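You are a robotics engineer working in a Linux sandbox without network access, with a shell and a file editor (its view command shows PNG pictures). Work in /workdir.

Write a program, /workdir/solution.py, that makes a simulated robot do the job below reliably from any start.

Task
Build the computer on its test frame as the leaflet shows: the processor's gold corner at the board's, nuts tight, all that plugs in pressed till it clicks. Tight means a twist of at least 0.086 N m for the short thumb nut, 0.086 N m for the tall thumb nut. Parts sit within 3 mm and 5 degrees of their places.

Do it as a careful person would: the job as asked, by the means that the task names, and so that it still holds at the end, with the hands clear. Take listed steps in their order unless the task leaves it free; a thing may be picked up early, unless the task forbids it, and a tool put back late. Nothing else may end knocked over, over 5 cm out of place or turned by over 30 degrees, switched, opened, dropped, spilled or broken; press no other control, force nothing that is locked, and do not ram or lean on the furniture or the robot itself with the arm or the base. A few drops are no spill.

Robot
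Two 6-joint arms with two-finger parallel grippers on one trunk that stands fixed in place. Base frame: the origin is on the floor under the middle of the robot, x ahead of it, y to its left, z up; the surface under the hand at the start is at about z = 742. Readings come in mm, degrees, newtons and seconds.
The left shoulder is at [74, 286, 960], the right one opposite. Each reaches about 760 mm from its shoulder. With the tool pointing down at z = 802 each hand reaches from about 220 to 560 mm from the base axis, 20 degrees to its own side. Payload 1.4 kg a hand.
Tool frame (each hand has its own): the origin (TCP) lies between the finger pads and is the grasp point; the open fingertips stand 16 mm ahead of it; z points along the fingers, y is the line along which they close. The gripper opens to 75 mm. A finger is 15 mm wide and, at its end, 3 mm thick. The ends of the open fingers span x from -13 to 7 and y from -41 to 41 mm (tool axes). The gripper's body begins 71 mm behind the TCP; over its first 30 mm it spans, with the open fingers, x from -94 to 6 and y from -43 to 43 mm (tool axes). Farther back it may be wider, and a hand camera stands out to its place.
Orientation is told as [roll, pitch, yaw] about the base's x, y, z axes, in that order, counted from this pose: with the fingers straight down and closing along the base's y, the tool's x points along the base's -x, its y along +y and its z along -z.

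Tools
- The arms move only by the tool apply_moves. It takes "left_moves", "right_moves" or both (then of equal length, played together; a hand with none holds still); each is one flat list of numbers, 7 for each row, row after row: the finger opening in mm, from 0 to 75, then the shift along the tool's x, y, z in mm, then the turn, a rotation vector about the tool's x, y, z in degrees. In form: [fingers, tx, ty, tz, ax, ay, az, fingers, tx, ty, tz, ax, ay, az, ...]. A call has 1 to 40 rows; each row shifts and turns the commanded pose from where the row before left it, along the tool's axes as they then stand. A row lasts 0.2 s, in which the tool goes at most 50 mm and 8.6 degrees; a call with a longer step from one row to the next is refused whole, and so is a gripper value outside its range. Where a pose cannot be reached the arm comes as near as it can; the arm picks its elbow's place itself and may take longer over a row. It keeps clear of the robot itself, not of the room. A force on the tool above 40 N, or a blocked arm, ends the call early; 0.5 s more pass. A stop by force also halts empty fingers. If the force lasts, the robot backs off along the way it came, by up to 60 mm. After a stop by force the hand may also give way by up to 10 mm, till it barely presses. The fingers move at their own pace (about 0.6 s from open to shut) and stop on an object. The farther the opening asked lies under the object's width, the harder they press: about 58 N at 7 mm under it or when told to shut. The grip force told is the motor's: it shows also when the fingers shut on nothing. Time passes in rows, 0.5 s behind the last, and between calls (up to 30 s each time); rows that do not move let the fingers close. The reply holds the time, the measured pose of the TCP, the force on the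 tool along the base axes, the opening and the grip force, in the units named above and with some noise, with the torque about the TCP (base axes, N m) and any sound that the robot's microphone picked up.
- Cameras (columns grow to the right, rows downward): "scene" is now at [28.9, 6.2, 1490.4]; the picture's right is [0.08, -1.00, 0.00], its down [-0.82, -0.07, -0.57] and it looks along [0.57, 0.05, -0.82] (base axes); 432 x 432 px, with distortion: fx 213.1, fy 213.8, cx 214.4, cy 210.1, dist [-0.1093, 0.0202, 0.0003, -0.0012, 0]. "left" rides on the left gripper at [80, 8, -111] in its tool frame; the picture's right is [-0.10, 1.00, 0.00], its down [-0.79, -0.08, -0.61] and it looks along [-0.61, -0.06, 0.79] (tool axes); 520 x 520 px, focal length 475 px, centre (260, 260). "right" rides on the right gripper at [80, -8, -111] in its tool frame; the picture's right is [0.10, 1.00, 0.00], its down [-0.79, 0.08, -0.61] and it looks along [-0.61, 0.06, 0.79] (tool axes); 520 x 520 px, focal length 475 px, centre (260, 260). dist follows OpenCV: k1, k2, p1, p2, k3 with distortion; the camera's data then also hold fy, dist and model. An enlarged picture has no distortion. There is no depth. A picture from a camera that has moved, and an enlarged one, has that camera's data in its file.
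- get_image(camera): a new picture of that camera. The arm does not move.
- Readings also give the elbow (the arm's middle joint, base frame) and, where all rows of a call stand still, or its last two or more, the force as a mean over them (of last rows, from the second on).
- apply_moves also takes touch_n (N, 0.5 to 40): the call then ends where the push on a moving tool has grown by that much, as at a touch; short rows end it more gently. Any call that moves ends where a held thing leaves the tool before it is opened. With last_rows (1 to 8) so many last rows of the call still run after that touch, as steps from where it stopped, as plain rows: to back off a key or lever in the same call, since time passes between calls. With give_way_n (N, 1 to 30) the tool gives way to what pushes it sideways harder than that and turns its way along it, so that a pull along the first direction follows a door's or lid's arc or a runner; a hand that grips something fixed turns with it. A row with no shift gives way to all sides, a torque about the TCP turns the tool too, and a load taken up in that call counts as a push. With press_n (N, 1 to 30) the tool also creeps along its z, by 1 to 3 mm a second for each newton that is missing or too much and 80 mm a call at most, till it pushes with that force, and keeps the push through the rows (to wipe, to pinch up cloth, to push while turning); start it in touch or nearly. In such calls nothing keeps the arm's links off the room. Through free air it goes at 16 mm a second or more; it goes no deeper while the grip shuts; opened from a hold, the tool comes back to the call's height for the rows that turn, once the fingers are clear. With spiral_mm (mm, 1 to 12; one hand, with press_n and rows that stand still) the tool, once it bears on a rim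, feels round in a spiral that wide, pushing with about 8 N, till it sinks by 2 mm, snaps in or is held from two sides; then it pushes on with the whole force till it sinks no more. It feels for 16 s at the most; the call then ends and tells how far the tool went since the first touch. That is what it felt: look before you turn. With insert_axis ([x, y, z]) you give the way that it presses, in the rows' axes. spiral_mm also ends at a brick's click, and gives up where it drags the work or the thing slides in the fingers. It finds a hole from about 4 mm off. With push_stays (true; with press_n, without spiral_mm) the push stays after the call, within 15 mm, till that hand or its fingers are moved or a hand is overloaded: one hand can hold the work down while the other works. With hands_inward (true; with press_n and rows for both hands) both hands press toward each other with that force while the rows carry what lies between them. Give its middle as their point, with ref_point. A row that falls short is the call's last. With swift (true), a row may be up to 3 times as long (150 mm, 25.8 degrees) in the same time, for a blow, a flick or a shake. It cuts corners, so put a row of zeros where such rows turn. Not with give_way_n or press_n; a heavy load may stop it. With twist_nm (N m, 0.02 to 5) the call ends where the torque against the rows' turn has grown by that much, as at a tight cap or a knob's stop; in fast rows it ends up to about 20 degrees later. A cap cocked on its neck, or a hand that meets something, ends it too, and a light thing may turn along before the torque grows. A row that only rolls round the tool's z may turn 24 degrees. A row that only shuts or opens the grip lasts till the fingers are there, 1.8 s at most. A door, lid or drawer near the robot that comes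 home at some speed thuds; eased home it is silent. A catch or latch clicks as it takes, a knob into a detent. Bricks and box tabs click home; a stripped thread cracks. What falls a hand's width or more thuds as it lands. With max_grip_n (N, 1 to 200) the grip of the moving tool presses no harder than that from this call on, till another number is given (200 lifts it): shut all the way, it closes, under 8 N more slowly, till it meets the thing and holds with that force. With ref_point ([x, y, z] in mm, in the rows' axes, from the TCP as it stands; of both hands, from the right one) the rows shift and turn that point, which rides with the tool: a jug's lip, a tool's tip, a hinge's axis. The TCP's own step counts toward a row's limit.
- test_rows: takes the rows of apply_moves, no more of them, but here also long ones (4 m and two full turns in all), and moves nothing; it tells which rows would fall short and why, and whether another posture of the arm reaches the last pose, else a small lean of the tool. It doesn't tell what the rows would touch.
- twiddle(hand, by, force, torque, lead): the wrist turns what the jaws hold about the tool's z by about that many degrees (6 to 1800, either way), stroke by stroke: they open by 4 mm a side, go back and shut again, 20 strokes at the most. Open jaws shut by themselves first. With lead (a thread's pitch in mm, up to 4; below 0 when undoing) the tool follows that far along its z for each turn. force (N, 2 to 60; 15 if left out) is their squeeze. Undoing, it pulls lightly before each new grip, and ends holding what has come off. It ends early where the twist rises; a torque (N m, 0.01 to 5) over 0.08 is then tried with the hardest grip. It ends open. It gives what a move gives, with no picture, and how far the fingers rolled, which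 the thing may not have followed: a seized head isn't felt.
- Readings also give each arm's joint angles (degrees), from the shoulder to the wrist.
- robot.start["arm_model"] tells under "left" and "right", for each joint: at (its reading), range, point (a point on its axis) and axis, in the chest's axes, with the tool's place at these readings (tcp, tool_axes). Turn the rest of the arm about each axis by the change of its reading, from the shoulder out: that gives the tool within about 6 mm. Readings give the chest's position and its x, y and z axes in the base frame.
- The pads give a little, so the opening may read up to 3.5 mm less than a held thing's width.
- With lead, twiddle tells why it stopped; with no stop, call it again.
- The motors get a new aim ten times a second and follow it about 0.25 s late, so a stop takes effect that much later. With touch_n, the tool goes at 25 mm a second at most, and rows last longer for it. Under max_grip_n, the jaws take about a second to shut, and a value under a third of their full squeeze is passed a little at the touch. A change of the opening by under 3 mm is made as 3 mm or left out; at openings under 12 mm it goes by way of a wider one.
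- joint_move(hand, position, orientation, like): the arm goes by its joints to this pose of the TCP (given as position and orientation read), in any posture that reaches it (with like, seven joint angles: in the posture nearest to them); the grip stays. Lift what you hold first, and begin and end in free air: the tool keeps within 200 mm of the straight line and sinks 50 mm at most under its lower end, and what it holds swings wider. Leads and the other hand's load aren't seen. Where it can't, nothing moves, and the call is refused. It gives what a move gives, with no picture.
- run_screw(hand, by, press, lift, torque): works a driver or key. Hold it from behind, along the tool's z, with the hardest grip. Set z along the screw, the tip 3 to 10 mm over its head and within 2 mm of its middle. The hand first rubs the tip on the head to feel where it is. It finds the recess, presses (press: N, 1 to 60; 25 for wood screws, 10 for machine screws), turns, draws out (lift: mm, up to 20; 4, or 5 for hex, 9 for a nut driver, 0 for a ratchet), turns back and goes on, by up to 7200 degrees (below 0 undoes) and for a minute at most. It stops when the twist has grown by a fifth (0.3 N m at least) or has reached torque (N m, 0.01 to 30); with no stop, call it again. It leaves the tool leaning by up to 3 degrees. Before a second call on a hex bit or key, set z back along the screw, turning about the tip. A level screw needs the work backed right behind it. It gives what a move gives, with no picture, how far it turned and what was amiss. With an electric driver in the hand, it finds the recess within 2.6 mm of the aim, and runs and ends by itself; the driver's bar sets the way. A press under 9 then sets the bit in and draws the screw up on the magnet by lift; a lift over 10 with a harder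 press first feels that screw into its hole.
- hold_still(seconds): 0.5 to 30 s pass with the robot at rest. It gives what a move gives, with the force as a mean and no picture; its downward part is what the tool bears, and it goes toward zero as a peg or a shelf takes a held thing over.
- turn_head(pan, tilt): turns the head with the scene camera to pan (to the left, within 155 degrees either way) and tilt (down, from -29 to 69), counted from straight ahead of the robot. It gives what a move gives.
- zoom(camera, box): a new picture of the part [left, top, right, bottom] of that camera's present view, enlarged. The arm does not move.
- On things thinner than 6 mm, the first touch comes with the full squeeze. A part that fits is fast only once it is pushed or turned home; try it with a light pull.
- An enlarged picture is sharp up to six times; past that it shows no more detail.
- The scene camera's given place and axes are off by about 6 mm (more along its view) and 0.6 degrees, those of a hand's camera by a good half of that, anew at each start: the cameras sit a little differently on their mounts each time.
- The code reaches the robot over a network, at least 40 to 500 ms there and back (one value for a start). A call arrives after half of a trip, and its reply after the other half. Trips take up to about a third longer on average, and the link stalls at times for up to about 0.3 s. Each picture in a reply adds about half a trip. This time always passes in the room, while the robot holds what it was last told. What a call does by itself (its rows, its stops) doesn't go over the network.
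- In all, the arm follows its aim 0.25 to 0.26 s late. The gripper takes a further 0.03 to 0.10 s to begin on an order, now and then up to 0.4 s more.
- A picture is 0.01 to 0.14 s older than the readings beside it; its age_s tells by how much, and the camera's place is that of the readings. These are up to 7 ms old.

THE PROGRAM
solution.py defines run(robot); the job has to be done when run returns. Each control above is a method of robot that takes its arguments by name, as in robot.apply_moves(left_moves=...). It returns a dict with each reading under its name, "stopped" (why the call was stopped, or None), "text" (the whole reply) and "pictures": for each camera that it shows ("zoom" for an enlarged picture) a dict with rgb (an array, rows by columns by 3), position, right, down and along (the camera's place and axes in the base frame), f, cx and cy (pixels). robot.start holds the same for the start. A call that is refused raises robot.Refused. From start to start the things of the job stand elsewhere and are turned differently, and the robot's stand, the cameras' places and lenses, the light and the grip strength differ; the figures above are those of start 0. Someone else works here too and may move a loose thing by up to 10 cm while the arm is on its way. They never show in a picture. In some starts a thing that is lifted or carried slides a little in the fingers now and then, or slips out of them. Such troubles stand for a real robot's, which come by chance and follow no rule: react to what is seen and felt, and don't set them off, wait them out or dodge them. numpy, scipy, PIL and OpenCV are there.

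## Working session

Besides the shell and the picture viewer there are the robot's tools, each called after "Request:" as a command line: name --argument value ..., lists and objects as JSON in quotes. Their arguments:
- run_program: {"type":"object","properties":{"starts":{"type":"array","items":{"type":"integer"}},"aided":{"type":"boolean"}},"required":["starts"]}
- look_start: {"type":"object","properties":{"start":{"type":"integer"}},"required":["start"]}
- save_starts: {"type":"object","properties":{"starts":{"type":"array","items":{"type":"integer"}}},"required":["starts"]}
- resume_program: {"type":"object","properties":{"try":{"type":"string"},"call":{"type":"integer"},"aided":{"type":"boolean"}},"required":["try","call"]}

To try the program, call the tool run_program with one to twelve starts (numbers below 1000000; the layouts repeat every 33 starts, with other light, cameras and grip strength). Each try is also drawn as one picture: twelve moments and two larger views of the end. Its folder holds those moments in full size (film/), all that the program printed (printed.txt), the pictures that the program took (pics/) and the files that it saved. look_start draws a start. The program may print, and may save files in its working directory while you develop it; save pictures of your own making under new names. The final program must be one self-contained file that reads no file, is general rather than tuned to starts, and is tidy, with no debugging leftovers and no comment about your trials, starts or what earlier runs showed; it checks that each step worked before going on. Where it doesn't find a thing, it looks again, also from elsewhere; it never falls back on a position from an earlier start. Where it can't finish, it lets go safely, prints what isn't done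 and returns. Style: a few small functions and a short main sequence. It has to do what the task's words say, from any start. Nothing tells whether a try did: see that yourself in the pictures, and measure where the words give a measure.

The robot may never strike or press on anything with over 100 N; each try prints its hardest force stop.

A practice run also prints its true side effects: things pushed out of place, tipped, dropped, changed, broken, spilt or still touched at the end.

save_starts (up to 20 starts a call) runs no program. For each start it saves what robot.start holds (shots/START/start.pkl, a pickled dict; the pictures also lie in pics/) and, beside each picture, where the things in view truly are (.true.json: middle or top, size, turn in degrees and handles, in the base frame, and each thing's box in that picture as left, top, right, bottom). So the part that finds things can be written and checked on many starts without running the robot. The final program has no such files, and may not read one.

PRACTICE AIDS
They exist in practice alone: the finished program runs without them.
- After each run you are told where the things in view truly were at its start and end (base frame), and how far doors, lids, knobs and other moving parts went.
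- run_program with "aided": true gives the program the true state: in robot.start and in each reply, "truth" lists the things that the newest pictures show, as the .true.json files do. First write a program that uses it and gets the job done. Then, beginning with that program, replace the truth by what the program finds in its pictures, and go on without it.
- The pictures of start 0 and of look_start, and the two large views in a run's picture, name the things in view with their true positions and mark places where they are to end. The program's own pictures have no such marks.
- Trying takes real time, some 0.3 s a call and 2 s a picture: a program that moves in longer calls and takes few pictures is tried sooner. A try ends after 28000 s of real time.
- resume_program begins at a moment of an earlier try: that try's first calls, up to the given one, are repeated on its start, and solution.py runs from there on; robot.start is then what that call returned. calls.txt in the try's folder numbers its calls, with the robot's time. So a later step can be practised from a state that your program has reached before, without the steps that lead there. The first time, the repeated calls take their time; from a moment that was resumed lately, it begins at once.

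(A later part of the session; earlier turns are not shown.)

```bash
cd /workdir; cat src/50_world.py src/40_kin.py src/70_find.py
```

```text
# ---------------------------------------------------------------- what is where: one Kalman filter over things, hands and cameras

def lever(point, pivot):
    """Restates a small motion about a point as one about the pivot."""
    matrix = np.eye(6)
    matrix[:3, 3:] = np.radians(np.cross(np.eye(3), pivot - point)).T
    return matrix


def both(pose):
    return np.kron(np.eye(2), pose[:3, :3])


class Thing:
    """A shape whose pose is known, within some doubt, in the axes of the thing that carries it."""

    def __init__(self, world, name, solids, parent=None, local=None, doubt=(0,) * 6):
        self.world, self.name, self.solids = world, name, solids
        self.parent, self.local = parent, np.eye(4) if local is None else local
        self.states = world.admit(self, doubt)

    def base(self):
        return self.parent.pose() if self.parent else np.eye(4)

    def pose(self):
        return self.base() @ self.local

    def place(self):
        return self.pose()[:3, 3]

    def levers(self, pivot):
        """How the thing moves about the pivot with each of the filter's states."""
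        matrix = self.parent.levers(pivot) if self.parent else np.zeros((6, len(self.world.doubt)))
        matrix[:, self.states] += lever(self.place(), pivot) @ both(self.base())
        return matrix

    def correct(self, change):
        self.local = about(self.local[:3, 3], change[self.states]) @ self.local

    def loosen(self, doubt, axes=None, pivot=None):
        """Adds doubt: mm and degrees along the axes of a pose (the base's if none), about a pivot (the thing's origin)."""
        spread = both(self.base()).T @ (np.eye(6) if pivot is None else lever(pivot, self.place()))
        spread = spread @ both(np.eye(4) if axes is None else axes) * doubt
        self.world.doubt[self.states, self.states] += spread @ spread.T

    def unsettle(self):
        """Allows for a push or a slip that has moved the thing."""
        if isinstance(self.parent, Hand):
            self.loosen((SLIDE, .3, SLIDE, 1, 12, 1), self.base(), self.parent.place())
        elif self.parent:
            self.parent.unsettle()
        else:
            self.loosen((5, 5, .2, .05, .05, 2))

    def settle(self, parent, local, doubt):
        """Forgets where the thing was and takes it to be at this pose on the parent."""
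        self.parent, self.local = parent, local
        self.world.doubt[self.states] = self.world.doubt[:, self.states] = 0
        self.loosen(doubt, self.pose())

    def hand_to(self, parent):
        """From now on the thing, where it is, moves with this parent (None: it stands on the table)."""
        pose, change = self.pose(), np.eye(len(self.world.doubt))
        relative = self.levers(pose[:3, 3]) - (parent.levers(pose[:3, 3]) if parent else 0)
        self.parent = parent
        self.local = inv(self.base()) @ pose
        change[self.states] = both(self.base()).T @ relative
        self.world.doubt = change @ self.world.doubt @ change.T

    def bodies(self):
        return [(self.solids, self.pose())] if self.solids else []

    def seen_bodies(self):
        return self.bodies()

    def rides_on(self, other):
        return self is other or bool(self.parent) and self.parent.rides_on(other)


class Hand(Thing):
    """A gripper. Its pose is the reading, corrected for errors of the tool, the joints, the stand and for passing play."""

    PLAY = np.array([1.4, 1.4, 1.4, .25, .25, .25])
    DOUBT = np.r_[[2] * 3, [1.5] * 3, [.6, 1, 1, 2.5, 1.5, 2], [4] * 3, [.4] * 3, PLAY]

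    def __init__(self, world, side):
        super().__init__(world, side, None, doubt=self.DOUBT)
        self.side, self.shoulder = side, np.array([60, 300 * SIDE[side], 960.])
        self.errors, self.gap, self.joints = np.zeros((4, 6)), 75., None
        self.camera = Thing(world, side, None, self, MOUNT[side], (3, 1.7, 3.7, .3, .3, .3))

    def take(self, reading):
        """Takes in a new reading; the farther the arm has gone, the less of its play is as it was."""
        if self.joints is not None:
            keep = np.exp(-norm(step_to(chain(self.side, self.joints)[0], reading) * [1, 1, 1, 3, 3, 3]) / 250)
            doubt, play = self.world.doubt, slice(self.states.stop - 6, self.states.stop)
            self.errors = self.errors * [[1], [1], [1], [keep]]
            doubt[play] *= keep
            doubt[:, play] *= keep
            doubt[play, play] += np.diag(self.PLAY ** 2 * (1 - keep ** 2))
        self.joints = joints_for(self.side, reading)
        self.local = self.pose_at(self.joints)

    def pose_at(self, joints):
        tool, offsets, stand, play = self.errors
        pose = about(self.shoulder, stand) @ chain(self.side, joints + offsets)[0] @ about(0 * Z, tool)
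        return about(pose[:3, 3], play) @ pose

    def joints_at(self, poses):
        """What the joints will read when the tool truly is at a pose, or at each of many."""
        tool, offsets, stand, play = self.errors
        plain = inv(about(0 * Z, play)) @ poses
        plain[..., :3, 3] = poses[..., :3, 3] - play[:3]
        return joints_for(self.side, inv(about(self.shoulder, stand)) @ plain @ inv(about(0 * Z, tool))) - offsets

    def levers(self, pivot):
        matrix = np.zeros((6, len(self.world.doubt)))
        matrix[:, self.states] = lever(self.place(), pivot) @ np.hstack(
            [both(self.local), jacobian(self.side, self.joints), lever(self.shoulder, self.place()), np.eye(6)])
        return matrix

    def unsettle(self):
        play = slice(self.states.stop - 6, self.states.stop)
        self.world.doubt[play, play] += np.diag(self.PLAY * 2) ** 2

    def forget(self):
        """Forgets what has been learnt of the errors."""
        self.world.doubt[self.states] = self.world.doubt[:, self.states] = self.errors[:] = 0
        self.world.doubt[self.states, self.states] = np.diag(self.DOUBT ** 2)
        self.local = self.pose_at(self.joints)

    def correct(self, change):
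        self.errors = self.errors + change[self.states].reshape(4, 6)
        self.local = self.pose_at(self.joints)

    def bodies(self):
        return gripper(self.local, self.gap)

    def seen_bodies(self):
        return self.bodies()[:2]


DEPTH, SECOND, HELD, STILL, SLIDE, LEAST, SWELL = .5, .1, 1.05, 1.35, 4.5, .17, .25


class World:
    FLOOR = np.diag([.15, .15, .15, .05, .05, .05]) ** 2

    def __init__(self):
        self.things, self.doubt = [], np.zeros((0, 0))

    def admit(self, thing, doubt):
        known = len(self.doubt)
        self.doubt = np.pad(self.doubt, (0, len(doubt)))
        self.doubt[known:, known:] = np.diag(np.square(doubt))
        self.things.append(thing)
        return slice(known, len(self.doubt))

    def bodies(self, without=()):
        return [body for thing in self.things if thing not in without for body in thing.bodies()]

    def spread(self, thing, other, pivot):
        """The levers and the covariance of one thing's motion against another's."""
        levers = thing.levers(pivot) - other.levers(pivot)
        return levers, levers @ self.doubt @ levers.T + self.FLOOR

    def learn(self, levers, spread, motion, information):
        gain = self.doubt @ levers.T @ inv(spread)
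        self.doubt = self.doubt - gain @ (spread - inv(information)) @ gain.T
        self.doubt = (self.doubt + self.doubt.T) / 2
        for thing in self.things:
            thing.correct(gain @ motion)

    def impose(self, thing, other, pose, doubt, axes):
        """Learns that a thing is at a pose, as seen from another, within a doubt along and about the axes of a third pose."""
        pivot, step = axes[:3, 3], pose @ inv(thing.pose())
        levers, spread = self.spread(thing, other, pivot)
        weight = both(axes) / np.square(doubt) @ both(axes).T
        information = weight + inv(spread)
        self.learn(levers, spread, np.linalg.solve(information, weight @ np.r_[apply(step, pivot) - pivot, turn_of(step)]), information)

    def remember(self):
        """Gives a function that undoes all that is learnt from now on."""
        doubt, states = self.doubt.copy(), [dict(vars(thing)) for thing in self.things]

        def undo():
            self.doubt = doubt
            for thing, state in zip(self.things, states):
                vars(thing).update(state)
        return undo

    def match(self, view, thing, group, least):
        """Fits a group of things that move with one thing to a view, and learns from it if the edges are there. Gives their support."""
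        view.pose, bodies = view.camera.pose(), [body for other in group for body in other.seen_bodies()]
        corners = np.concatenate([apply(pose, solid.box) for solids, pose in bodies for solid in solids])
        depth = np.r_[DEPTH * (corners.mean(0) - view.pose[:3, 3]) / norm(np.ptp(corners, axis=0)), 0, 0, 0]
        levers, spread = self.spread(thing, view.camera, thing.place())
        spread += np.outer(depth, depth)
        motion, information, support = locate(view, bodies, self.bodies(group), thing.place(), spread)
        if len(support) >= 12 and support.mean() > least:
            self.learn(levers, spread, motion, information)
        return support

    def observe(self, thing, *views, whole=None, least=.24):
        """Learns from some views where a thing is, with all that rides on it or on the whole.

        If its edges are few or a hand holds it, it may have moved: then it is also sought with more doubt, and the better result stands.
        Gives for each view whether it shows the thing, or None if too little of it is in sight."""
        group, start = [other for other in self.things if other.rides_on(whole or thing)], self.remember()
        first = [self.match(view, thing, group, least) for view in views]
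        counts = np.array([len(support) for support in first])
        merits = np.array([support.sum() for support in first]) / counts.clip(1)
        held = isinstance(thing.parent, Hand)
        if held or (merits[counts >= 12] < .42).any():
            keep = self.remember()
            start()
            for shaken in [thing] + [view.camera.parent for view in views if view.camera.parent and not view.placed]:
                shaken.unsettle()
            better = np.array([(support := self.match(view, thing, group, least + SECOND)).sum() / max(len(support), count, 1)
                               for view, count in zip(views, counts)])
            if (better - merits * (HELD if held else STILL))[counts >= 12].sum() > 0 and better.max() > least + SECOND:
                merits, least = better, least + SECOND
            else:
                keep()
        self.merits = merits
        for view, merit in zip(views, merits):
            view.pose, view.placed = view.camera.pose(), view.placed or merit > least
        return [None if count < 12 else bool(merit > least) for merit, count in zip(merits, counts)]


# ---------------------------------------------------------------- the arms' geometry

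SIDE = {'left': 1, 'right': -1}
RANGES = np.array([[-148, 173], [-88, 118], [25, 172], [-88, 88], [2, 178], [-118, 118]])
STIFFNESS = np.array([80, 80, 80, 12, 10, 10])  # N m per radian
DRAG = np.array([.13, .38, .14, .08, .27, .15])  # degrees by which friction holds each joint back


def joints_for(side, poses):
    """The six joint angles that put the tool at a pose (or at each of many); the arm is stretched out where it is too far."""
    s, x, y, z = SIDE[side], poses[..., :3, 0], poses[..., :3, 1], poses[..., :3, 2]
    wrist = poses[..., :3, 3] - 166.4 * z - 44 * x - [60, 300 * s, 960]
    heading = np.arctan2(wrist[..., 1], wrist[..., 0])
    ahead = unit(wrist * [1, 1, 0])
    pitch = np.arctan2((z * ahead).sum(-1), z[..., 2]) % (2 * np.pi)
    r, h = (wrist * ahead).sum(-1) - 20 - 73.8 * np.sin(pitch), wrist[..., 2] - 73.8 * np.cos(pitch)
    bend = np.arccos(np.clip((r * r + h * h - 264 ** 2 - 252.2 ** 2) / (2 * 264 * 252.2), -1, np.cos(np.radians(12))))
    shoulder = np.arctan2(r, h) - np.arctan2(252.2 * np.sin(bend), 264 + 252.2 * np.cos(bend))
    elbow = bend + np.radians(13.76)
    k = np.cos(pitch)[..., None] * ahead - np.sin(pitch)[..., None] * Z
    sway = np.arcsin(np.clip(np.cross(ahead, z)[..., 2], -1, 1))
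    return np.degrees(np.stack([-s * heading, shoulder, elbow, pitch - shoulder - elbow, np.pi / 2 + s * sway,
                                s * np.arctan2((k * y).sum(-1), (k * x).sum(-1))], -1))


def strain(joints):
    """A cost that grows as the joints near the ends of their ranges; infinite where they leave no room for corrections."""
    room = np.minimum(joints - RANGES[:, 0], RANGES[:, 1] - joints)
    return np.where(room.min(-1) < 4, np.inf, (6 / np.maximum(room, 4) ** 2 * [4, 4, 30, 4, 4, 4]).sum(-1))


def chain(side, joints):
    """The tool's pose at these joint angles (or at each set of many), and each joint's place and axis."""
    s, angles = SIDE[side], np.moveaxis(np.radians(joints - np.array([0, 0, 0, 0, 90, 0])), -1, 0)[..., None, None]
    pose, places, axes = shift(60, 300 * s, 960) + 0 * angles[0], [], []
    for offset, axis, angle in zip((0 * X, 20 * X, 264 * Z, 245 * Z - 60 * X, 73.8 * Z, 0 * X), (-s * Z, Y, Y, Y, -s * X, -s * Z), angles):
        (x, y, z), pose = axis, pose @ shift(*offset)
        places.append(pose[..., :3, 3])
        axes.append(pose[..., :3, :3] @ axis)
        skew = np.array([[0, -z, y, 0], [z, 0, -x, 0], [-y, x, 0, 0], [0, 0, 0, 0]])
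        pose = pose @ (np.eye(4) + np.sin(angle) * skew + (1 - np.cos(angle)) * (skew @ skew))
    return pose @ shift(44, 0, 166.4), np.stack(places, -2), np.stack(axes, -2)


def jacobian(side, joints):
    """Shift (mm) and turn (degrees) of the tool per degree of each joint."""
    pose, places, axes = chain(side, joints)
    return np.c_[np.radians(np.cross(axes, pose[:3, 3] - places)), axes].T


def lead(side, joints, force, point):
    """By how many degrees the commanded joints have to lead the joints for the hand to push with a force at a point."""
    _, places, axes = chain(side, joints)
    return np.degrees(np.cross(axes, point - places) @ force / 1000 / STIFFNESS)


# ---------------------------------------------------------------- finding the things

def survey(bench):
    """With the arms aside, finds the mat, the trays, the frame and every part whose place is not known."""
    for arm in bench.arms:
        arm.park()
    view = bench.overview()
    if not bench.table.solids:
        bench.table.solids, bench.table.local = TABLE, find_mat(view)
    x, y = bench.table.place()[:2]
    for thing, solids, turns, places in (
            (bench.trays[0], LEFT_TRAY, range(-110, -69, 4), grid(x + 130, x + 450, y - 280, y, 8, 748)),
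            (bench.trays[1], RIGHT_TRAY, range(-110, -69, 4), grid(x + 80, x + 380, y - 760, y - 460, 8, 748)),
            (bench.frame, FRAME, range(0, 360, 6), grid(x + 80, x + 400, y - 580, y - 240, 12, 749.6))):
        if not (thing.solids and any(bench.world.observe(thing, view))):
            place_anew(bench, view, thing, solids, np.array([shift(*p) @ turn(z=a) for p in places for a in turns]))
    bench.table.local = find_mat(view)
    for least, part in itertools.product((.25, .12), bench.parts):
        if not part.solids:
            spot(bench, part, [view], least=least)


def place_anew(bench, view, thing, solids, poses):
    """Searches a view for a tray or the frame, with the parts on it."""
    riders = [part for part in bench.parts if part.rides_on(thing)]
    whole = solids + sum((placed(inv(thing.pose()) @ part.pose(), part.kind.solids) for part in riders), [])
    merit, pose = seek([Evidence(view, bench.world.bodies([thing, *riders]))], Looks(whole), poses, (9, 9, 3, .2, .2, 3), lambda _: [0], tries=3)
    if merit < .05:
        raise Trouble(f'the {thing.name} is not in sight')
    for part in riders:
        part.solids = part.kind.solids
    thing.solids = solids
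    thing.settle(None, shift(*view.on_level(view.project(pose[:3, 3])[0], poses[0, 2, 3])) @ turn(z=yaw_of(pose)), (4, 4, .3, .05, .05, 1))
    bench.world.observe(thing, view)


@functools.cache
def looks_of(kind):
    return Looks(kind.solids, len(kind.turns))


def scatter(kind, places, heights, leans):
    """Poses in which a part may have come to rest at these places, as on a level top or leaning by about one of the leans."""
    random, count = np.random.default_rng(0), len(places)
    lean = random.normal(size=(count, 3)) * random.choice(leans, (count, 1))
    turns = Rotation.from_rotvec(lean, degrees=True) * Rotation.from_rotvec(random.uniform(0, 360, (count, 1)) * Z, degrees=True)
    poses = np.array([UP, *kind.rests, *kind.rests[1:2]])[random.integers(len(kind.rests[1:2] + kind.rests) + 1, size=count)]
    poses[:, :3, :3] = turns.as_matrix() @ poses[:, :3, :3]
    poses[:, :3, 3] = places - poses[:, :3, :3] @ kind.middle
    for half, margin in zip(np.array_split(poses, 2), (-4, 0)):
        half[:, 2, 3] -= heights.headroom(half, kind.feet, margin)
    return poses


def spot(bench, part, views, near=None, within=0, least=.12):
    """Searches the views for a part, on the whole table or near a point. Tells whether it is found."""
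    kind, looks, (x, y, _) = part.kind, looks_of(part.kind), bench.table.place()
    evidence = [Evidence(view, bench.world.bodies([part])) for view in views]
    heights = bench.heights(part, bench.chest, *bench.arms)

    def unlikely(poses):
        sunk, afloat = (sign * heights.headroom(poses, kind.feet, 4 * sign) for sign in (-1, 1))
        level = (poses[:, 2, :3] @ kind.ups.T).max(1)
        beyond = (abs((poses @ np.r_[kind.middle, 1])[:, :2] - (x + MAT_DEPTH / 2, y - MAT_WIDTH / 2)) - (MAT_DEPTH / 2, MAT_WIDTH / 2)).max(1)
        return ((np.maximum(sunk, afloat) - 2).clip(0) / 10) ** 2 + .12 * (1 - level.clip(0) ** 12) + (beyond - 14).clip(0) / 40

    places = grid(x - 10, x + MAT_DEPTH + 5, y - MAT_WIDTH, y + 18, 2) if near is None else near + grid(-within, within, -within, within, 2)
    places[:, 2] = heights.at(places, -4)
    places = places[places[:, 2] < TABLE_TOP + 30] if near is None else places
    odds = sum(e.suggests(looks, places + min(kind.size / 5, 25) * Z) for e in evidence) ** 2 + 1e-6
    places = np.random.default_rng(0).choice(places, 30000, p=odds / odds.sum())
    poses = scatter(kind, places, heights, (0, 0, 0, 10) if near is None else (0, 8, 20, 40))
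    merit, pose = seek(evidence, looks, poses, (*[kind.size / 25 + 1] * 3, 9, 9, 9), unlikely, [part.pose()] * bool(part.solids))
    if merit > least:
        part.put(views[-1].camera, inv(views[-1].pose) @ pose, (1.5, 1.5, 1.5, 3, 3, 3), stray=True)
        part.hand_to(None)
    return merit > least
```

```bash
cd /workdir; cat src/10_geom.py src/20_models.py src/25_parts.py
```

```text
"""Builds the computer on its test frame."""
import collections
import contextlib
import functools
import itertools
import re

import cv2
import numpy as np
from scipy.spatial import ConvexHull
from scipy.spatial.transform import Rotation

# ---------------------------------------------------------------- poses (4 x 4, mm and degrees)

inv, norm = np.linalg.inv, np.linalg.norm
X, Y, Z = np.eye(3)


def shift(x=0., y=0., z=0.):
    pose = np.eye(4)
    pose[:3, 3] = x, y, z
    return pose


def turn(x=0., y=0., z=0.):
    pose = np.eye(4)
    pose[:3, :3] = cv2.Rodrigues(np.radians([x, y, z]))[0]
    return pose


def turn_of(pose):
    return Rotation.from_matrix(pose[:3, :3]).as_rotvec(degrees=True)


def yaw_of(pose):
    return np.degrees(np.arctan2(pose[1, 0], pose[0, 0]))


def tilt_of(pose):
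    return np.degrees(np.arccos(np.clip(pose[2, 2], -1, 1)))


def apply(pose, points):
    return np.asarray(points, float) @ pose[:3, :3].T + pose[:3, 3]


def about(point, step):
    """The motion that turns by step[3:] about the point and shifts by step[:3]."""
    return shift(*(point + step[:3])) @ turn(*step[3:]) @ shift(*-point)


def step_to(a, b):
    """Shift and turn, in the outer axes, that lead from pose a to pose b."""
    return np.r_[b[:3, 3] - a[:3, 3], turn_of(b @ inv(a))]


def unit(v):
    return v / np.maximum(norm(v, axis=-1, keepdims=True), 1e-9)


# ---------------------------------------------------------------- shapes, made of convex solids

class Solid:
    def __init__(self, points, colour):
        self.points, self.colour = np.array(points, float), np.array(colour, float)
        self.box = np.array(list(itertools.product(*zip(self.points.min(0), self.points.max(0)))))
        hull = ConvexHull(self.points)
        self.planes = np.unique(hull.equations.round(5) + 0., axis=0)
        normal = hull.equations[:, :3]
        edges = [(np.delete(hull.simplices[f], k), normal[[f, g]]) for f, row in enumerate(hull.neighbors)
                 for k, g in enumerate(row) if f < g and normal[f] @ normal[g] < .9999]
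        self.edges, self.faces = map(np.array, zip(*edges))

    def moved(self, pose):
        return Solid(apply(pose, self.points), self.colour)


def block(x0, x1, y0, y1, z0, z1, colour):
    return [Solid(list(itertools.product((x0, x1), (y0, y1), (z0, z1))), colour)]


def box(x, y, width, depth, z0, z1, colour):
    return block(x - width / 2, x + width / 2, y - depth / 2, y + depth / 2, z0, z1, colour)


def rod(x, y, width, z0, z1, colour, top=None, sides=16):
    a = np.arange(sides) * 2 * np.pi / sides
    return [Solid([(x + d / 2 * np.cos(t), y + d / 2 * np.sin(t), z)
                   for d, z in ((width, z0), (top or width, z1)) for t in a], colour)]


def pin(x, y, width, z0, z1, colour):
    return rod(x, y, width, z0, z1 - width / 4, colour) + rod(x, y, width, z1 - width / 4, z1, colour, width / 2)


def slot(x, y, width, depth, z0, z1, wall, colour):
    return sum((box(x + s * (width - wall) / 2, y, wall, depth, z0, z1, colour)
                + box(x, y + s * (depth - wall) / 2, width - 2 * wall, wall, z0, z1, colour) for s in (-1, 1)), [])


def plate(outline, z0, z1, colour):
    return [Solid([(x, y, z) for z in (z0, z1) for x, y in outline], colour)]


def dots(solids, spacing):
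    """Points spread over the edges and faces of a shape."""
    found = []
    for solid in solids:
        for corners in solid.points[ConvexHull(solid.points).simplices]:
            n = int(norm(corners - corners[[1, 2, 0]], axis=1).max() / spacing * 1.5) + 1
            found += [np.array([(i, j, n - i - j) for i in range(n + 1) for j in range(n + 1 - i)]) @ corners / n]
    found = np.concatenate(found)
    corners = np.concatenate([solid.points for solid in solids])
    return np.r_[corners, found[np.unique(np.round(found / spacing), axis=0, return_index=True)[1]]]


def distance_to(solids, points):
    """How far the points are from a shape, at least; negative inside it."""
    return np.min([(points @ s.planes[:, :3].T + s.planes[:, 3]).max(-1) for s in solids], 0)


def placed(pose, solids):
    return [solid.moved(pose) for solid in solids]


# ---------------------------------------------------------------- the things (x to the right, y to the back, as on the leaflet)

GREEN, RED, WHITE, BLACK, BLUE = (45, 105, 60), (175, 40, 35), (225, 222, 212), (42, 42, 44), (40, 75, 160)
STEEL, BRASS, ORANGE, YELLOW = (165, 170, 175), (175, 140, 50), (215, 115, 40), (230, 205, 45)
GREY, MAT, SHADE, MIRROR = (185, 185, 187), (85, 140, 185), (9, 9, 9), (60, 95, 70)
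DARK, COPPER, ZINC, TEAL, NAVY = (62, 64, 70), (205, 135, 60), (150, 152, 155), (65, 130, 135), (45, 60, 120)

HOLES = (-75.1, 75.3), (75.2, 75.3), (-63.1, -77), (45.1, -77)
SOCKET = shift(12, -11.7)
BOARD_SHAPE = (box(0, 0, 170, 170, -1.7, 0, GREEN) + sum((rod(x, y, 4.9, -1, .05, BLACK) for x, y in HOLES), [])
         + block(-42, 58, 60.4, 84.4, 0, 32.3, MIRROR) + block(-42, 58, 60.4, 84.4, 32.3, 32.8, STEEL)
         + slot(-46.1, -11.8, 8.3, 140, 0, 6, 1.7, RED) + slot(72.2, -11.8, 8.3, 140, 0, 6, 1.7, RED)
         + slot(-78.2, -7.8, 8.3, 90, 0, 7.9, 1.7, WHITE) + slot(-22, 40.3, 28.3, 7.8, 0, 6.9, 1.6, BLUE)
         + slot(-18, -73.9, 26.1, 9.1, 0, 6.9, 1.6, BLACK)
         + rod(46.1, 42.3, 10.2, 0, 1.8, WHITE) + rod(46.1, 42.3, 2.7, 1.8, 7, BRASS)
         + plate([(-20.2, -28.4), (-20.2, -44), (-4.6, -44)], 0, .1, YELLOW)
         + sum((rod(-33.1, y, 5.9, 0, 6.4, MIRROR) + rod(-33.1, y, 5.9, 6.4, 6.7, GREY) for y in (-19.8, -10.8, -1.8, 7.2)), [])
         + placed(SOCKET, box(0, 0, 44.7, 44.7, 0, 2.7, BLACK))
         + sum((placed(SOCKET @ turn(0, 0, a), box(0, 20.8, 44.7, 3.1, 2.7, 5.3, WHITE)
                       + box(20.8, 15.1, 3.1, 8.3, 2.7, 5.3, WHITE) + box(-20.8, 15.1, 3.1, 8.3, 2.7, 5.3, WHITE)
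                       + rod(0, 45, 8, 0, 6.5, MIRROR) + rod(0, 45, 8, 6.5, 6.8, STEEL) + rod(0, 45, 4, 6.8, 16.5, GREY))
                for a in (0, 180)), []))

BOARD_SEAT = shift(-38.8, 4.4, 14.5)
FRAME = (block(-153.5, 156.3, -109.8, 109.8, -2.6, 0, (150, 150, 158))
         + placed(BOARD_SEAT, sum((rod(x, y, 8.4, -14.5, -1.7, BRASS) + pin(x, y, 3.9, -1.7, top, BRASS)
                                   for (x, y), top in zip(HOLES, (7.3, 3, 3, 7.3))), []))
         + sum((rod(x, 100.1, 10.2, 0, 12.1, BRASS) + pin(x, 100.1, 5.9, 12.1, 19.3, BRASS) for x in (-144, 144)), [])
         + slot(78.1, -37.1, 14.2, 77.3, 0, 25.4, 1.8, ORANGE) + slot(78.1, 47.1, 14.2, 77.3, 0, 25.4, 1.8, ORANGE)
         + slot(128.1, 4.9, 47.7, 157.4, 0, 14.3, 2.4, (20, 20, 20)) + slot(102.1, -97.3, 22.6, 15.2, 0, 12, 4.2, BLUE)
         + rod(68, -97.3, 15.7, 0, 8.3, BLACK) + rod(68, -97.3, 10.8, 8.3, 10, GREY))


def tray(x0, x1, y0, y1):
    return block(x0, x1, y0, y1, -3, 0, GREY) + block(x0 + 1, x1 - 1, y0 + 1, y1 - 1, -6, -3, BLACK)


LEFT_TRAY = (tray(-100, 100, -260, 90) + box(-55, 0, 10, 140, 0, 14, ZINC) + box(55, 0, 10, 140, 0, 14, ZINC)
             + rod(55, -172, 3, 0, 4.6, ZINC, sides=8) + box(55, -230, 24, 24, 0, 8, ZINC)
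             + sum((rod(x, -125, 3.6, 0, 10.6, ZINC, sides=8) + rod(x, -230, 3.6, 0, 4.7, ZINC, sides=8) for x in (-75, -25)), [])
             + slot(55, -122, 19, 11.5, 0, 11, 2, ZINC) + slot(-10, -178, 29, 8, 0, 10.6, 2, ZINC)
             + slot(-70, -178, 27, 10.2, 0, 7, 2, ZINC))
RIGHT_TRAY = (tray(-20, 190, -175, 195) + slot(90, 0, 21.5, 137, 0, 24, 2, ZINC)
              + sum((slot(x, 0, 12.8, 139.8, 0, 18, 2, ZINC) + slot(x * 45 / 42, 145, 13.9, 77, 0, 20, 2, ZINC) for x in (0, 42)), []))

# The mat in the base's axes, from its front left corner, and the room to keep out of beside and behind it.
TABLE_TOP, MAT_WIDTH, MAT_DEPTH = 742, 821, 448
TABLE = (block(0, 600, -MAT_WIDTH, 0, -20, 0, MAT) + block(0, 600, 0, 400, -20, 0, (140, 140, 150))
         + block(62, 400, 20, 400, 0, 33, ORANGE) + block(MAT_DEPTH + 39, 650, -MAT_WIDTH, 400, 0, 200, WHITE)
         + sum((block(MAT_DEPTH + d, 600, -415, 30, 0, 1.7 * d + 25, WHITE) for d in (0, 15, 30, 45)), []))

# The robot's chest overhangs the table; the fingertips may go under it as long as they stay below a height.
CHEST_FRONT, CHEST_TOP, UNDER_CHEST = 168, 852, 772
CHEST = block(0, CHEST_FRONT, -420, 420, 795, CHEST_TOP, DARK) + sum((rod(60, y, 138, CHEST_TOP, 1000, DARK) for y in (-300, 300)), [])
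TIP = 16.3


def taper(*levels):
    """A shape through rectangles that are given as (z, xs, ys)."""
    rings = [[(x, y, z) for x in xs for y in ys] for z, xs, ys in levels]
    return [Solid(a + b, SHADE) for a, b in zip(rings, rings[1:])]


# A finger as the cameras see it, and the room that it takes.
FINGER = taper((13.7, (-6, 6), (0, 2.9)), (-11.7, (-27.3, 5.6), (.6, 7.6)), (-51, (-65.5, 6.4), (3.4, 23.3)), (-70, (-84, 9), (3.4, 23.3)))
FINGER_BULK = taper((TIP, (-7, 7), (0, 3)), (10, (-9, 7), (0, 3.2)), (-11.7, (-29, 7), (.6, 7.8)), (-38, (-58, 7), (2.5, 18.5)),
                    (-48, (-82, 7), (3.4, 22.5)), (-59, (-97, 8), (3.4, 26)), (-70, (-99, 9), (3.4, 28)))
FINGERS = FINGER, placed(np.diag([1., -1, 1, 1]), FINGER)
PALM = block(-96, 11, -50, 50, -100, -70, SHADE) + taper((-47, (-80, -70), (-47, 47)), (-59, (-97, -70), (-47, 47)), (-70, (-99, -70), (-47, 47)))
WRIST = rod(-44, 0, 70, -200, -100, SHADE, sides=8) + block(0, 96, -22, 22, -128, -97, SHADE)
MOUNT = {'left': shift(80.05, 8.1, -111.3) @ turn(-28.48, -31.42, 91.8),
         'right': shift(80.35, -8.15, -111.75) @ turn(-30.56, -27.75, 81.11)}


def gripper(pose, gap):
    return [(FINGERS[0], pose @ shift(y=gap / 2)), (FINGERS[1], pose @ shift(y=-gap / 2)), (PALM, pose)]


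class Kind:
    """A kind of part, with its origin under its middle.

    folds: how many turns about its z leave it as it is. pinches: where it can be taken, as (point, closing axis, width).
    rests: the poses in which it can lie on a level top. entry: how far above its seat it first touches.
    clicks: whether it plugs in. twins: the turns after which only its colours tell that it has been turned. weight: in N."""

    def __init__(self, name, solids, folds, pinches, rests, entry, clicks=True, twins=(), weight=0.):
        self.name, self.solids, self.pinches, self.entry = name, solids, pinches, entry
        self.clicks, self.twins, self.weight = clicks, twins, weight
        self.turns = np.array([turn(z=a) for a in np.arange(folds) * 360 / folds])
        self.points = np.concatenate([solid.points for solid in solids])
        self.dots, self.sole = dots(solids, 6), self.points[self.points[:, 2] < self.points[:, 2].min() + .3]
        corners = self.points[ConvexHull(self.points).vertices]
        self.feet = np.r_[corners[::len(corners) // 24 + 1], self.dots[::len(self.dots) // 30 + 1]]
        self.middle, self.size = (self.points.min(0) + self.points.max(0)) / 2, norm(np.ptp(self.points, axis=0))
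        self.ups = np.concatenate([(rest @ self.turns)[:, 2, :3] for rest in [UP, *rests]])
        self.rests = [shift(*-apply(rest, self.middle)[:2], -apply(rest, self.points)[:, 2].min()) @ rest for rest in rests]

    def within(self, points):
        low, high = points.min(0), points.max(0)
        near = [solid for solid in self.solids if (solid.box[0] < high).all() and (solid.box[-1] > low).all()]
        return distance_to(near or self.solids[:1], points) < 0


def nut(name, height, lean, entry, colour):
    solids = rod(0, 0, 10, 0, height - 11, colour) + rod(0, 0, 16, height - 11, height, colour) + rod(0, 0, 4.6, -.1, height + .1, BLACK)
    pinches = [((0, 0, height - 5), Y, 16)] + [((0, 0, z), Y, 10) for z in (.5, 11, 20) if z < height - 11]
    pinches += [((0, 0, height / 2), Z, height)]
    return Kind(name, solids, 24, pinches, [UP, turn(y=90 - lean), OVER], entry, False)


UP, OVER, FLAT, FLIPPED = turn(), turn(y=180), turn(y=90), turn(y=-90)
BOARD = Kind('main board', BOARD_SHAPE, 1, [((8, 72.4, 22), Y, 24), ((12, -11.7, 3.2), Y, 44.7), ((12, 3.4, 3.2), X, 44.7)],
             [UP], 6.6, False, weight=3.7)
NUTS = SHORT_NUT, TALL_NUT = nut('short thumb nut', 20, 0, 7.1, BRASS), nut('tall thumb nut', 42, 5, 6.4, BLUE)
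PROCESSOR = Kind('processor', box(0, 0, 37.6, 37.6, 0, 1, GREEN) + box(0, 0, 36, 36, 1, 4, GREY) + box(7, 7, 10.2, 10.2, 4, 4.1, (115, 115, 118))
                 + plate([(-17, -17), (-17, -2.8), (-2.8, -17)], 4, 4.1, YELLOW),
                 1, [((0, 0, z), axis, 37) for z in (1.6, 2.4) for axis in (X, Y)], [UP, OVER], 2.4, False, [turn(z=a) for a in (90, 180, 270)])
BEEPER = Kind('beeper', rod(0, 0, 12, 0, 16, BLACK) + rod(0, 0, 9, 16, 16.1, WHITE), 24,
              [((0, 0, z), Y, 12) for z in (10, 1, -1.5)] + [((0, 0, 8), Z, 16)], [UP, FLAT, OVER], 5.2, twins=[shift(z=16) @ OVER])
CARD = Kind('wireless card', box(0, 0, 1.7, 22, 0, 7, BRASS) + box(0, 0, 1.7, 22, 7, 30, BLUE) + box(0, 0, 3.3, 18.2, 11.3, 25.6, GREY),
            2, [((0, 0, 21), X, 3.3), ((0, 0, 21), Y, 22)], [FLAT], 6.5)
CELL = Kind('coin cell', placed(shift(z=10) @ turn(y=90), rod(0, 0, 20, -1.6, 1.6, GREY, sides=20)),
            2, [((0, 0, 14), X, 3.2), ((0, 0, 10), Y, 20)], [FLAT], 6.5)
MEMORY = Kind('memory module', box(0, 0, 1.3, 132.6, 0, 6.7, BRASS) + box(0, 0, 6, 132.6, 6.7, 32.9, RED) + box(0, 0, 6, 120.2, 32.9, 36.6, WHITE),
              2, [((0, y, 27.5), X, 6) for y in (0, -45, 45)] + [((0, y, 18.5), Z, 37) for y in (-40, 40)], [FLAT], 5.6)
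COOLER = Kind('finned cooler', box(0, 0, 15.8, 105.7, 0, 2.2, COPPER) + box(0, 0, 58, 58, 3, 27.7, STEEL)
              + sum((rod(0, 45 * s, 5.5, 0, 2.3, DARK) + rod(25 * s, 25 * s, 3, 27.7, 34.5, GREY, sides=8) for s in (-1, 1)), []),
              2, [((*off * np.cross(axis, Z)[:2], 17), axis, 58) for axis in (X, Y) for off in (0, -18, 18)], [UP], 8.5, False)
FAN = Kind('cooler fan', box(0, 0, 60, 60, 0, 15, BLACK) + rod(0, 0, 54, -.05, 15.05, (150, 80, 35), sides=20) + rod(0, 0, 25, 1, 15.1, ORANGE)
           + sum((rod(x, y, 5, -.1, 15.1, SHADE, sides=8) for x in (-25.2, 25.2) for y in (-25.2, 25.2)), []),
           4, [((0, y, 8), X, 60) for y in (0, -20, 20)], [UP, OVER], 6.8)
GRAPHICS = Kind('graphics card', box(0, 0, 1.8, 130, 8, 69, NAVY) + block(-13.6, -.9, -60, 60, 10, 66.6, DARK)
                + box(0, 0, 1.7, 84, 0, 8, BRASS) + box(-7.35, 0, 4.2, 99, 66.6, 66.7, (100, 180, 235)),
                1, [((-6.35, y, 56), X, 14.5) for y in (0, -40, 40)] + [((-6.35, y, 38.5), Z, 60) for y in (-53, 53)]
                + [((-7, y, 38.3), Z, 56.6) for y in (-30, 0, 30)], [FLAT, FLIPPED], 7.5, weight=1.5)
SUPPLY = Kind('power supply', box(0, 0, 40, 149.4, 0, 81, DARK), 2, [((0, y, 66), X, 40) for y in (0, -45, 45)], [UP], 14.3, False, weight=5.8)
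DRIVE = Kind('solid state drive', box(0, 0, 6.6, 69.7, 0, 100, BLACK) + box(0, 0, 6.8, 56.5, 40, 54.4, GREY) + box(0, 0, 6.8, 56.5, 54.4, 92.3, TEAL),
             2, [((0, 0, z), X, 7) for z in (86, 50)] + [((0, 0, 60), Y, 70)], [FLAT], 25.4)
AERIAL = Kind('aerial', rod(0, 0, 12, 0, 21, BLACK) + rod(0, 0, 12, 21, 106.5, BLACK, 7.7) + rod(0, 0, 7.7, 106.5, 108, BLACK, 4.5),
              24, [((0, 0, z), Y, 13 - z / 20) for z in (95, 65, 35)], [turn(y=91)], 6.3)
STICK = Kind('boot stick', box(0, 0, 4.5, 12, 0, 13, STEEL) + box(0, 0, 8, 17.3, 13, 50, YELLOW),
             2, [((0, 0, z), axis, width) for z in (41, 22) for axis, width in ((X, 8), (Y, 17.3))], [FLAT], 12)
POSTS = [(*apply(BOARD_SEAT, (x, y, 0))[:2], 6) for x, y in HOLES] + [(x, 100.1, 6) for x in (-144, 144)]
TEST_FRAME = Kind('test frame', FRAME, 1, [(post, axis, 8.5 + 2 * (post[1] > 100)) for post in POSTS for axis in (X, Y)]
                  + [((78.1, y, 16), X, 14.1) for y in (-50, 60)], [UP], 0, False)

# Where the parts stand on the trays.
LEFT_HOMES = [(BOARD, shift(z=15.7)), (PROCESSOR, shift(55, -230, 8) @ turn(z=90)), (STICK, shift(55, -122) @ turn(z=90)),
              (CARD, shift(-10, -178) @ turn(z=90)), (CELL, shift(-70, -178) @ turn(z=90))]
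RIGHT_HOMES = [(MEMORY, shift()), (MEMORY, shift(42)), (GRAPHICS, shift(96.6)), (DRIVE, shift(0, 145)), (DRIVE, shift(45, 145)),
               (AERIAL, shift(105, 160)), (AERIAL, shift(160, 160))]
STRAYS = [SUPPLY, FAN, COOLER, TALL_NUT, TALL_NUT, SHORT_NUT, SHORT_NUT, BEEPER]

# The leaflet's steps: each part, whether it goes on the board or on the frame, and its seat there.
STEPS = [(BOARD, False, BOARD_SEAT), *[(SHORT_NUT, False, BOARD_SEAT @ shift(*HOLES[k])) for k in (0, 3)],
         (PROCESSOR, True, SOCKET @ shift(z=3.4)), (BEEPER, True, shift(46.1, 42.3, 1.8)),
         (CARD, True, shift(-22, 40.3, .4) @ turn(z=90)), (CELL, True, shift(-18, -73.9) @ turn(z=90)),
         (MEMORY, True, shift(-46.1, -11.8, .4)), (MEMORY, True, shift(72.2, -11.8, .4)), (COOLER, True, SOCKET @ shift(z=8)),
         (TALL_NUT, True, SOCKET @ shift(0, 45, 10.2)), (TALL_NUT, True, SOCKET @ shift(0, -45, 10.2)),
         (FAN, True, SOCKET @ shift(z=35.5)), (GRAPHICS, True, shift(-78.2, -7.8, .4)), (SUPPLY, False, shift(128.1, 4.9)),
         (DRIVE, False, shift(78.1, 47.1)), (DRIVE, False, shift(78.1, -37.1)), (STICK, False, shift(102.1, -97.3) @ turn(z=90)),
         (AERIAL, False, shift(-144, 100.1, 12.1)), (AERIAL, False, shift(144, 100.1, 12.1))]
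```

```bash
cd /workdir; ls runs | tail -8; cat exp/pk.py; cat exp/r3.py; cat exp/tr.sh; cat exp/fk.sh; cat exp/t_fake.py; cat exp/ed.py
```

```text
026_start0
026_start1
026_start2
026_start3
027_start14
027_start18
027_start2
027_start9
# pk.py run [steps..]: for each insert, estimated offsets (before peck / after) and true offsets from the seat
exec(open('/workdir/exp/v.py').read())
import re
run=sys.argv[1]; S=seen(run); T=S['truth']; want=[int(a) for a in sys.argv[2:]]
def tpose(name,call):
    ts=[(abs(c-call),t) for c,t in T[name]]; t=min(ts,key=lambda x:x[0])[1]; return t
step=None; out=[]
for l in open(f'/workdir/runs/{run}/trace.txt'):
    w=l.split()
    if len(w)<3: continue
    if w[2]=='STEP':
        step=min(int(w[3]),19); kind,onb,seat=STEPS[step]
        if not want or step in want: out.append(f'\n{step} {kind.name[:8]}:')
    if step is None or want and step not in want: continue
    if w[2] in('off','seated'):
        c=int(w[0]); v=np.array(re.search(r'\[(.*?)\]',l).group(1).split(),float)
        nm={'coin cell':'clock cell'}.get(kind.name,kind.name); ts=[t for cc,t in T.get(nm,[]) if c-2<=cc<=c]
        if onb or step in(1,2):
            b=tpose('main board',c); P=shift(*b['centre'])@turn(z=b['yaw'])@shift(*-BOARD.middle); G=P@(seat if onb else inv(BOARD_SEAT)@seat)
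        else:
            b=tpose('main board',c+400 if step==0 else c); P=shift(*b['centre'])@turn(z=b['yaw'])@shift(*-BOARD.middle)@inv(BOARD_SEAT); G=P@seat
        e=min(((np.array(t['centre'])-apply(G,kind.middle))@P[:3,:3] for t in ts),key=norm,default=None)
        f=lambda v:','.join('%.1f'%x for x in v[:3])
        out.append(f"{'S' if w[2]=='seated' else ''}{c}({f(v)}|{f(e) if e is not None else ''})")
    if w[2]=='pecked': out.append('*')
    if 'snap' in l: out.append('SNAP')
print(' '.join(out))
TRIES=5
def run(robot):
    try:
        if STATE: bench=restore_state(robot,STATE); first=int(TAG)
        else:
            bench=Bench(robot); bench.face_table(); persist(survey,bench); save_state(bench,'s'); first=0; persist(calibrate,bench,bench.arms)
            persist(bring_frame_near,bench)
        for i,(kind,on_board,seat) in list(enumerate(STEPS))[first:globals().get('LAST',99)]:
            note('STEP',i,kind.name); save_state(bench,str(i))
            part=next(p for p in bench.parts if p.kind is kind and not p.fitted)
            try: persist(mount,bench,part,bench.board if on_board else bench.frame,seat)
            except Exception as e:
                note('FAILED',i,e); print(i,str(e)[:70])
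                if i==0: break
                with contextlib.suppress(Exception): recover(bench); stand_down(bench)
                for arm in bench.arms:
                    if arm.load: arm.load.put(None,arm.load.pose(),(1,)*6); arm.load.solids=None; arm.release()
                part.fitted=True
            finish()
        persist(stand_down,bench); note('STEP',20,'end')
    except Exception:
        print(traceback.format_exc()[-400:])
    finish()
# tr.sh run [from] [to] [level]   level 0: notes only, 1: + moves, 2: + fits
awk -v a=${2:-0} -v b=${3:-99999} -v l=${4:-0} '$1>=a && $1<=b { if ($3=="~" && l<2 && !($0 ~ / 0\.0 \[/ && l==1)) next; if ($3=="." && l<1 && $0 !~ /stop|ound|reach|twid/) next; print }' /workdir/runs/$1/trace.txt | sed -e "s/ [a-z]* joints allow[^]]*]//g; s/\[ */[/g; s/  */ /g; s/\. / /g; s/\.\]/]/g; s/ \]/]/g; s/-0 /0 /g; s/ apply//; s/np\.[a-z]*64//g" | cut -c1-${W:-200}
# fk.sh starts... : dry runs on two cores
export OMP_NUM_THREADS=1 OPENBLAS_NUM_THREADS=1; cd /workdir
printf '%s\n' "$@" | xargs -P2 -I{} sh -c 'timeout 1500 python exp/t_fake.py {} > /tmp/fk{}.txt 2>&1'
for s in "$@"; do tail -n 4 /tmp/fk$s.txt | cut -c1-${W:-1100} | grep .; done
# vision-free dry run of the whole job on surveyed layouts
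import traceback
exec(open('exp/v.py').read()); exec(open('src/90_main.py').read()); exec(open('exp/fake.py').read())
VERB=int(os.environ.get('V',0)); TRIES=3
def note(*a):
    if a[0]=='way': OUT.append(''.join('%s%d'%(h[0][0],h[3]) for h in a[1])+'=%.0f'%a[2])
    if a[0]=='  tighten': OUT.append('T%.0f'%a[1])
    if a[0]=='  watcher' and a[1]>5.5: OUT.append('w%.0f'%a[1])
    if a[0] in('aside','shove'): OUT.append('%s(%s)'%(a[0],str(a[1])[:10]))
    if a[0]=='handles': OUT.append('H%s'%a[1][:2])
    if a[0]=='TROUBLE': OUT.append('TROUBLE %s'%str(a[1])[-130:])
    if VERB: print(*a)
class Sim:
    def __init__(s,b): s.b=b; s.pose={a.side:chain(a.side,a.joints)[0] for a in b.arms}; s.gap={a.side:75 for a in b.arms}; s.width={}; s.t=0; s.snap=False; s.turned=0
    def reply(s,text='',stopped=None):
        r=dict(text=text,stopped=stopped)
        for k,P in s.pose.items(): r.update({k+'_position':P[:3,3],k+'_orientation':Rotation.from_matrix(P[:3,:3]*[-1,1,-1]).as_euler('xyz',degrees=True),k+'_finger_gap':s.gap[k],k+'_contact_force':[0,0,0]})
        return r
    def apply_moves(s,**k):
        for a in s.b.arms:
            if a.side+'_moves' not in k: continue
            rows=np.reshape(k[a.side+'_moves'],(-1,7)); f=3 if k.get('swift') else 1; s.t+=len(rows)*.2+.8
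            assert len(rows)<=40 and norm(rows[:,1:4],axis=1).max()<50*f and norm(rows[:,4:],axis=1).max()<8.6*f,rows
            if k.get('twist_nm') and s.turned>2200: return s.reply('stopped: the torque grew; the commanded pose is now the measured one','torque')
            for r in rows:
                P=s.pose[a.side]=s.pose[a.side]@shift(*r[1:4])@turn(*r[4:]); s.turned+=max(r[6],0)*(r[0]==0)
                d=distance_to(CHEST,apply(P,BODY_DOTS)).min()
                if d<2: OUT.append('CHEST%.0f'%d)
                if 0<=s.gap[a.side]: 
                    near=apart((a.shoulder,P),(a.other().shoulder,s.pose[a.other().side]))
                    if near<135: OUT.append('ARMS%.0f'%near)
            s.gap[a.side]=rows[0,0] or s.width[a.side]
        t,s.snap='snap'*s.snap,False
        return s.reply(t)
_close,_stroke,_handles,_tighten=close_on,stroke,handles,tighten
def close_on(b,p,h): b.robot.width[h.arm.side]=h.width-1; _close(b,p,h)
def stroke(p,a,*r): a.bench.robot.width[a.side]=14; return _stroke(p,a,*r)
def tighten(b,*r): b.robot.turned=0; _tighten(b,*r)
def handles(b,m):
    pair=_handles(b,m); b.robot.width={h.arm.side:h.width for h in pair}; return pair
Arm.land=lambda s,poses,f,p: s.glide(*poses)
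def push(s,pose,f,p): s.bench.robot.snap=bool(f[2]<-10); s.glide(pose); return True
Arm.push=push; Bench.look=lambda s,a:1; Bench.examine=lambda *a:[1]; Bench.picture=lambda *a:1; World.observe=lambda *a,**k:[1]; Part.turn_round=lambda *a:False
World.impose=lambda *a:None; DRAG=DRAG*0
_draw=draw_frame
def draw_frame(b,m):
    global lead
    keep=lead; lead=lambda *a:0
    try: _draw(b,m)
    finally: lead=keep
def spot(b,p,*a,**k): return bool(p.solids)
def survey(b):
    for a in b.arms: a.park()
for s in map(int,sys.argv[1:]):
    b=laid(s); b.robot=Sim(b); OUT=[]; t0=time.time()
    for p in b.parts:
        if not p.solids: p.put(None,shift(200,150,748)@p.kind.rests[1],(1,)*6,stray=True)
        elif p.stray:
            P=p.pose(); 
            if tilt_of(P)<25: P=shift(*P[:3,3])@turn(z=yaw_of(P))
            p.local=shift(z=-b.heights(p,b.chest,*b.arms).headroom(P[None],p.kind.feet,0)[0])@P
    persist(bring_frame_near,b)
    for i,(kind,on_board,seat) in enumerate(STEPS):
        part=next(p for p in b.parts if p.kind is kind and not p.fitted); OUT.append('|%d'%i); t=time.time(); parent=b.board if on_board else b.frame
        if os.environ.get('AT2')==str(i): exec(open('/tmp/at2.py').read()); sys.exit()
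        if os.environ.get('AT')==str(i): exec(open('/tmp/at.py').read()); sys.exit()
        if os.environ.get('AT'): part.fitted=True; part.put(parent,seat,(1,)*6); continue
        try: persist(mount,b,part,parent,seat)
        except Exception as e:
            part.fitted=True; part.settle(parent,seat,(1,)*6)
            for a in b.arms: a.release(); a.lift(40); a.park()
        if time.time()-t>15: OUT.append('(%.0fs)'%(time.time()-t))
    print(s,' '.join(k for k,_ in itertools.groupby(OUT)).replace(' |','|'),'sim %.0f cpu %.0f\n'%(b.robot.t,time.time()-t0),flush=True)
def sub(f,*pairs):
    s=open('/workdir/src/'+f).read()
    for a,b in zip(pairs[::2],pairs[1::2]):
        assert a in s,(f,a); s=s.replace(a,b)
    open('/workdir/src/'+f,'w').write(s)
def between(f,a,b,new):
    s=open('/workdir/src/'+f).read(); i=s.index(a); j=s.index(b,i+1) if b else len(s)
    open('/workdir/src/'+f,'w').write(s[:i]+new+s[j:])
```

```bash
cd /workdir; python exp/sum.py 027* 2>&1 | head -150; cat exp/sum.py
```

```text
Traceback (most recent call last):
  File "/workdir/exp/sum.py", line 5, in <module>
    for l in open(f'/workdir/runs/{run}/trace.txt'):
             ~~~~^^^^^^^^^^^^^^^^^^^^^^^^^^^^^^^^^^
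FileNotFoundError: [Errno 2] No such file or directory: '/workdir/runs/027*/trace.txt'
# sum.py run... : one line per run: steps with pecks, snap force, troubles
import sys,re
for run in sys.argv[1:]:
    out=[]; 
    for l in open(f'/workdir/runs/{run}/trace.txt'):
        w=l.split()
        if len(w)<3: continue
        if w[2]=='STEP': out.append([w[3]+':'+(w[4][:4] if w[4] not in('short','tall') else w[4][0]+'n')+'@'+w[0]]); p=0
        elif not out: out.append(['start'])
        if w[2]=='way': out[-1].append(''.join(x[0] for x in re.findall(r"'(left|right)'",l)))
        if w[2]=='pecked': out[-1].append('.')
        if w[2]=='pressed': f=w[3]; out[-1].append('!' if f=='30' else '')
        if 'heard' in l:
            h=l.split('heard:')[1].strip(); out[-1].append('<%s>'%h.replace(' ',''))
        if w[2]=='TROUBLE':
            t=' '.join(w[3:]); key=next((v for k,v in (('left the tool','SLIP'),('not where','NW'),('not in sight','NS'),('did not go','NOGO'),('missed','MISS'),('out of reach','REACH'),('no place','NOPL'),('no way','NOWAY'),('caught','CAUGHT'),('force','FORCE'),('tight','TIGHT'),('click','NOCLICK'),('not sit','NOSIT')) if k in t),t[:30])
            out[-1].append(' %s@%s '%(key,w[0]))
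    print(run,' | '.join(o[0]+' '+''.join(o[1:]) for o in out).replace('  ',' ')+'\n')
```

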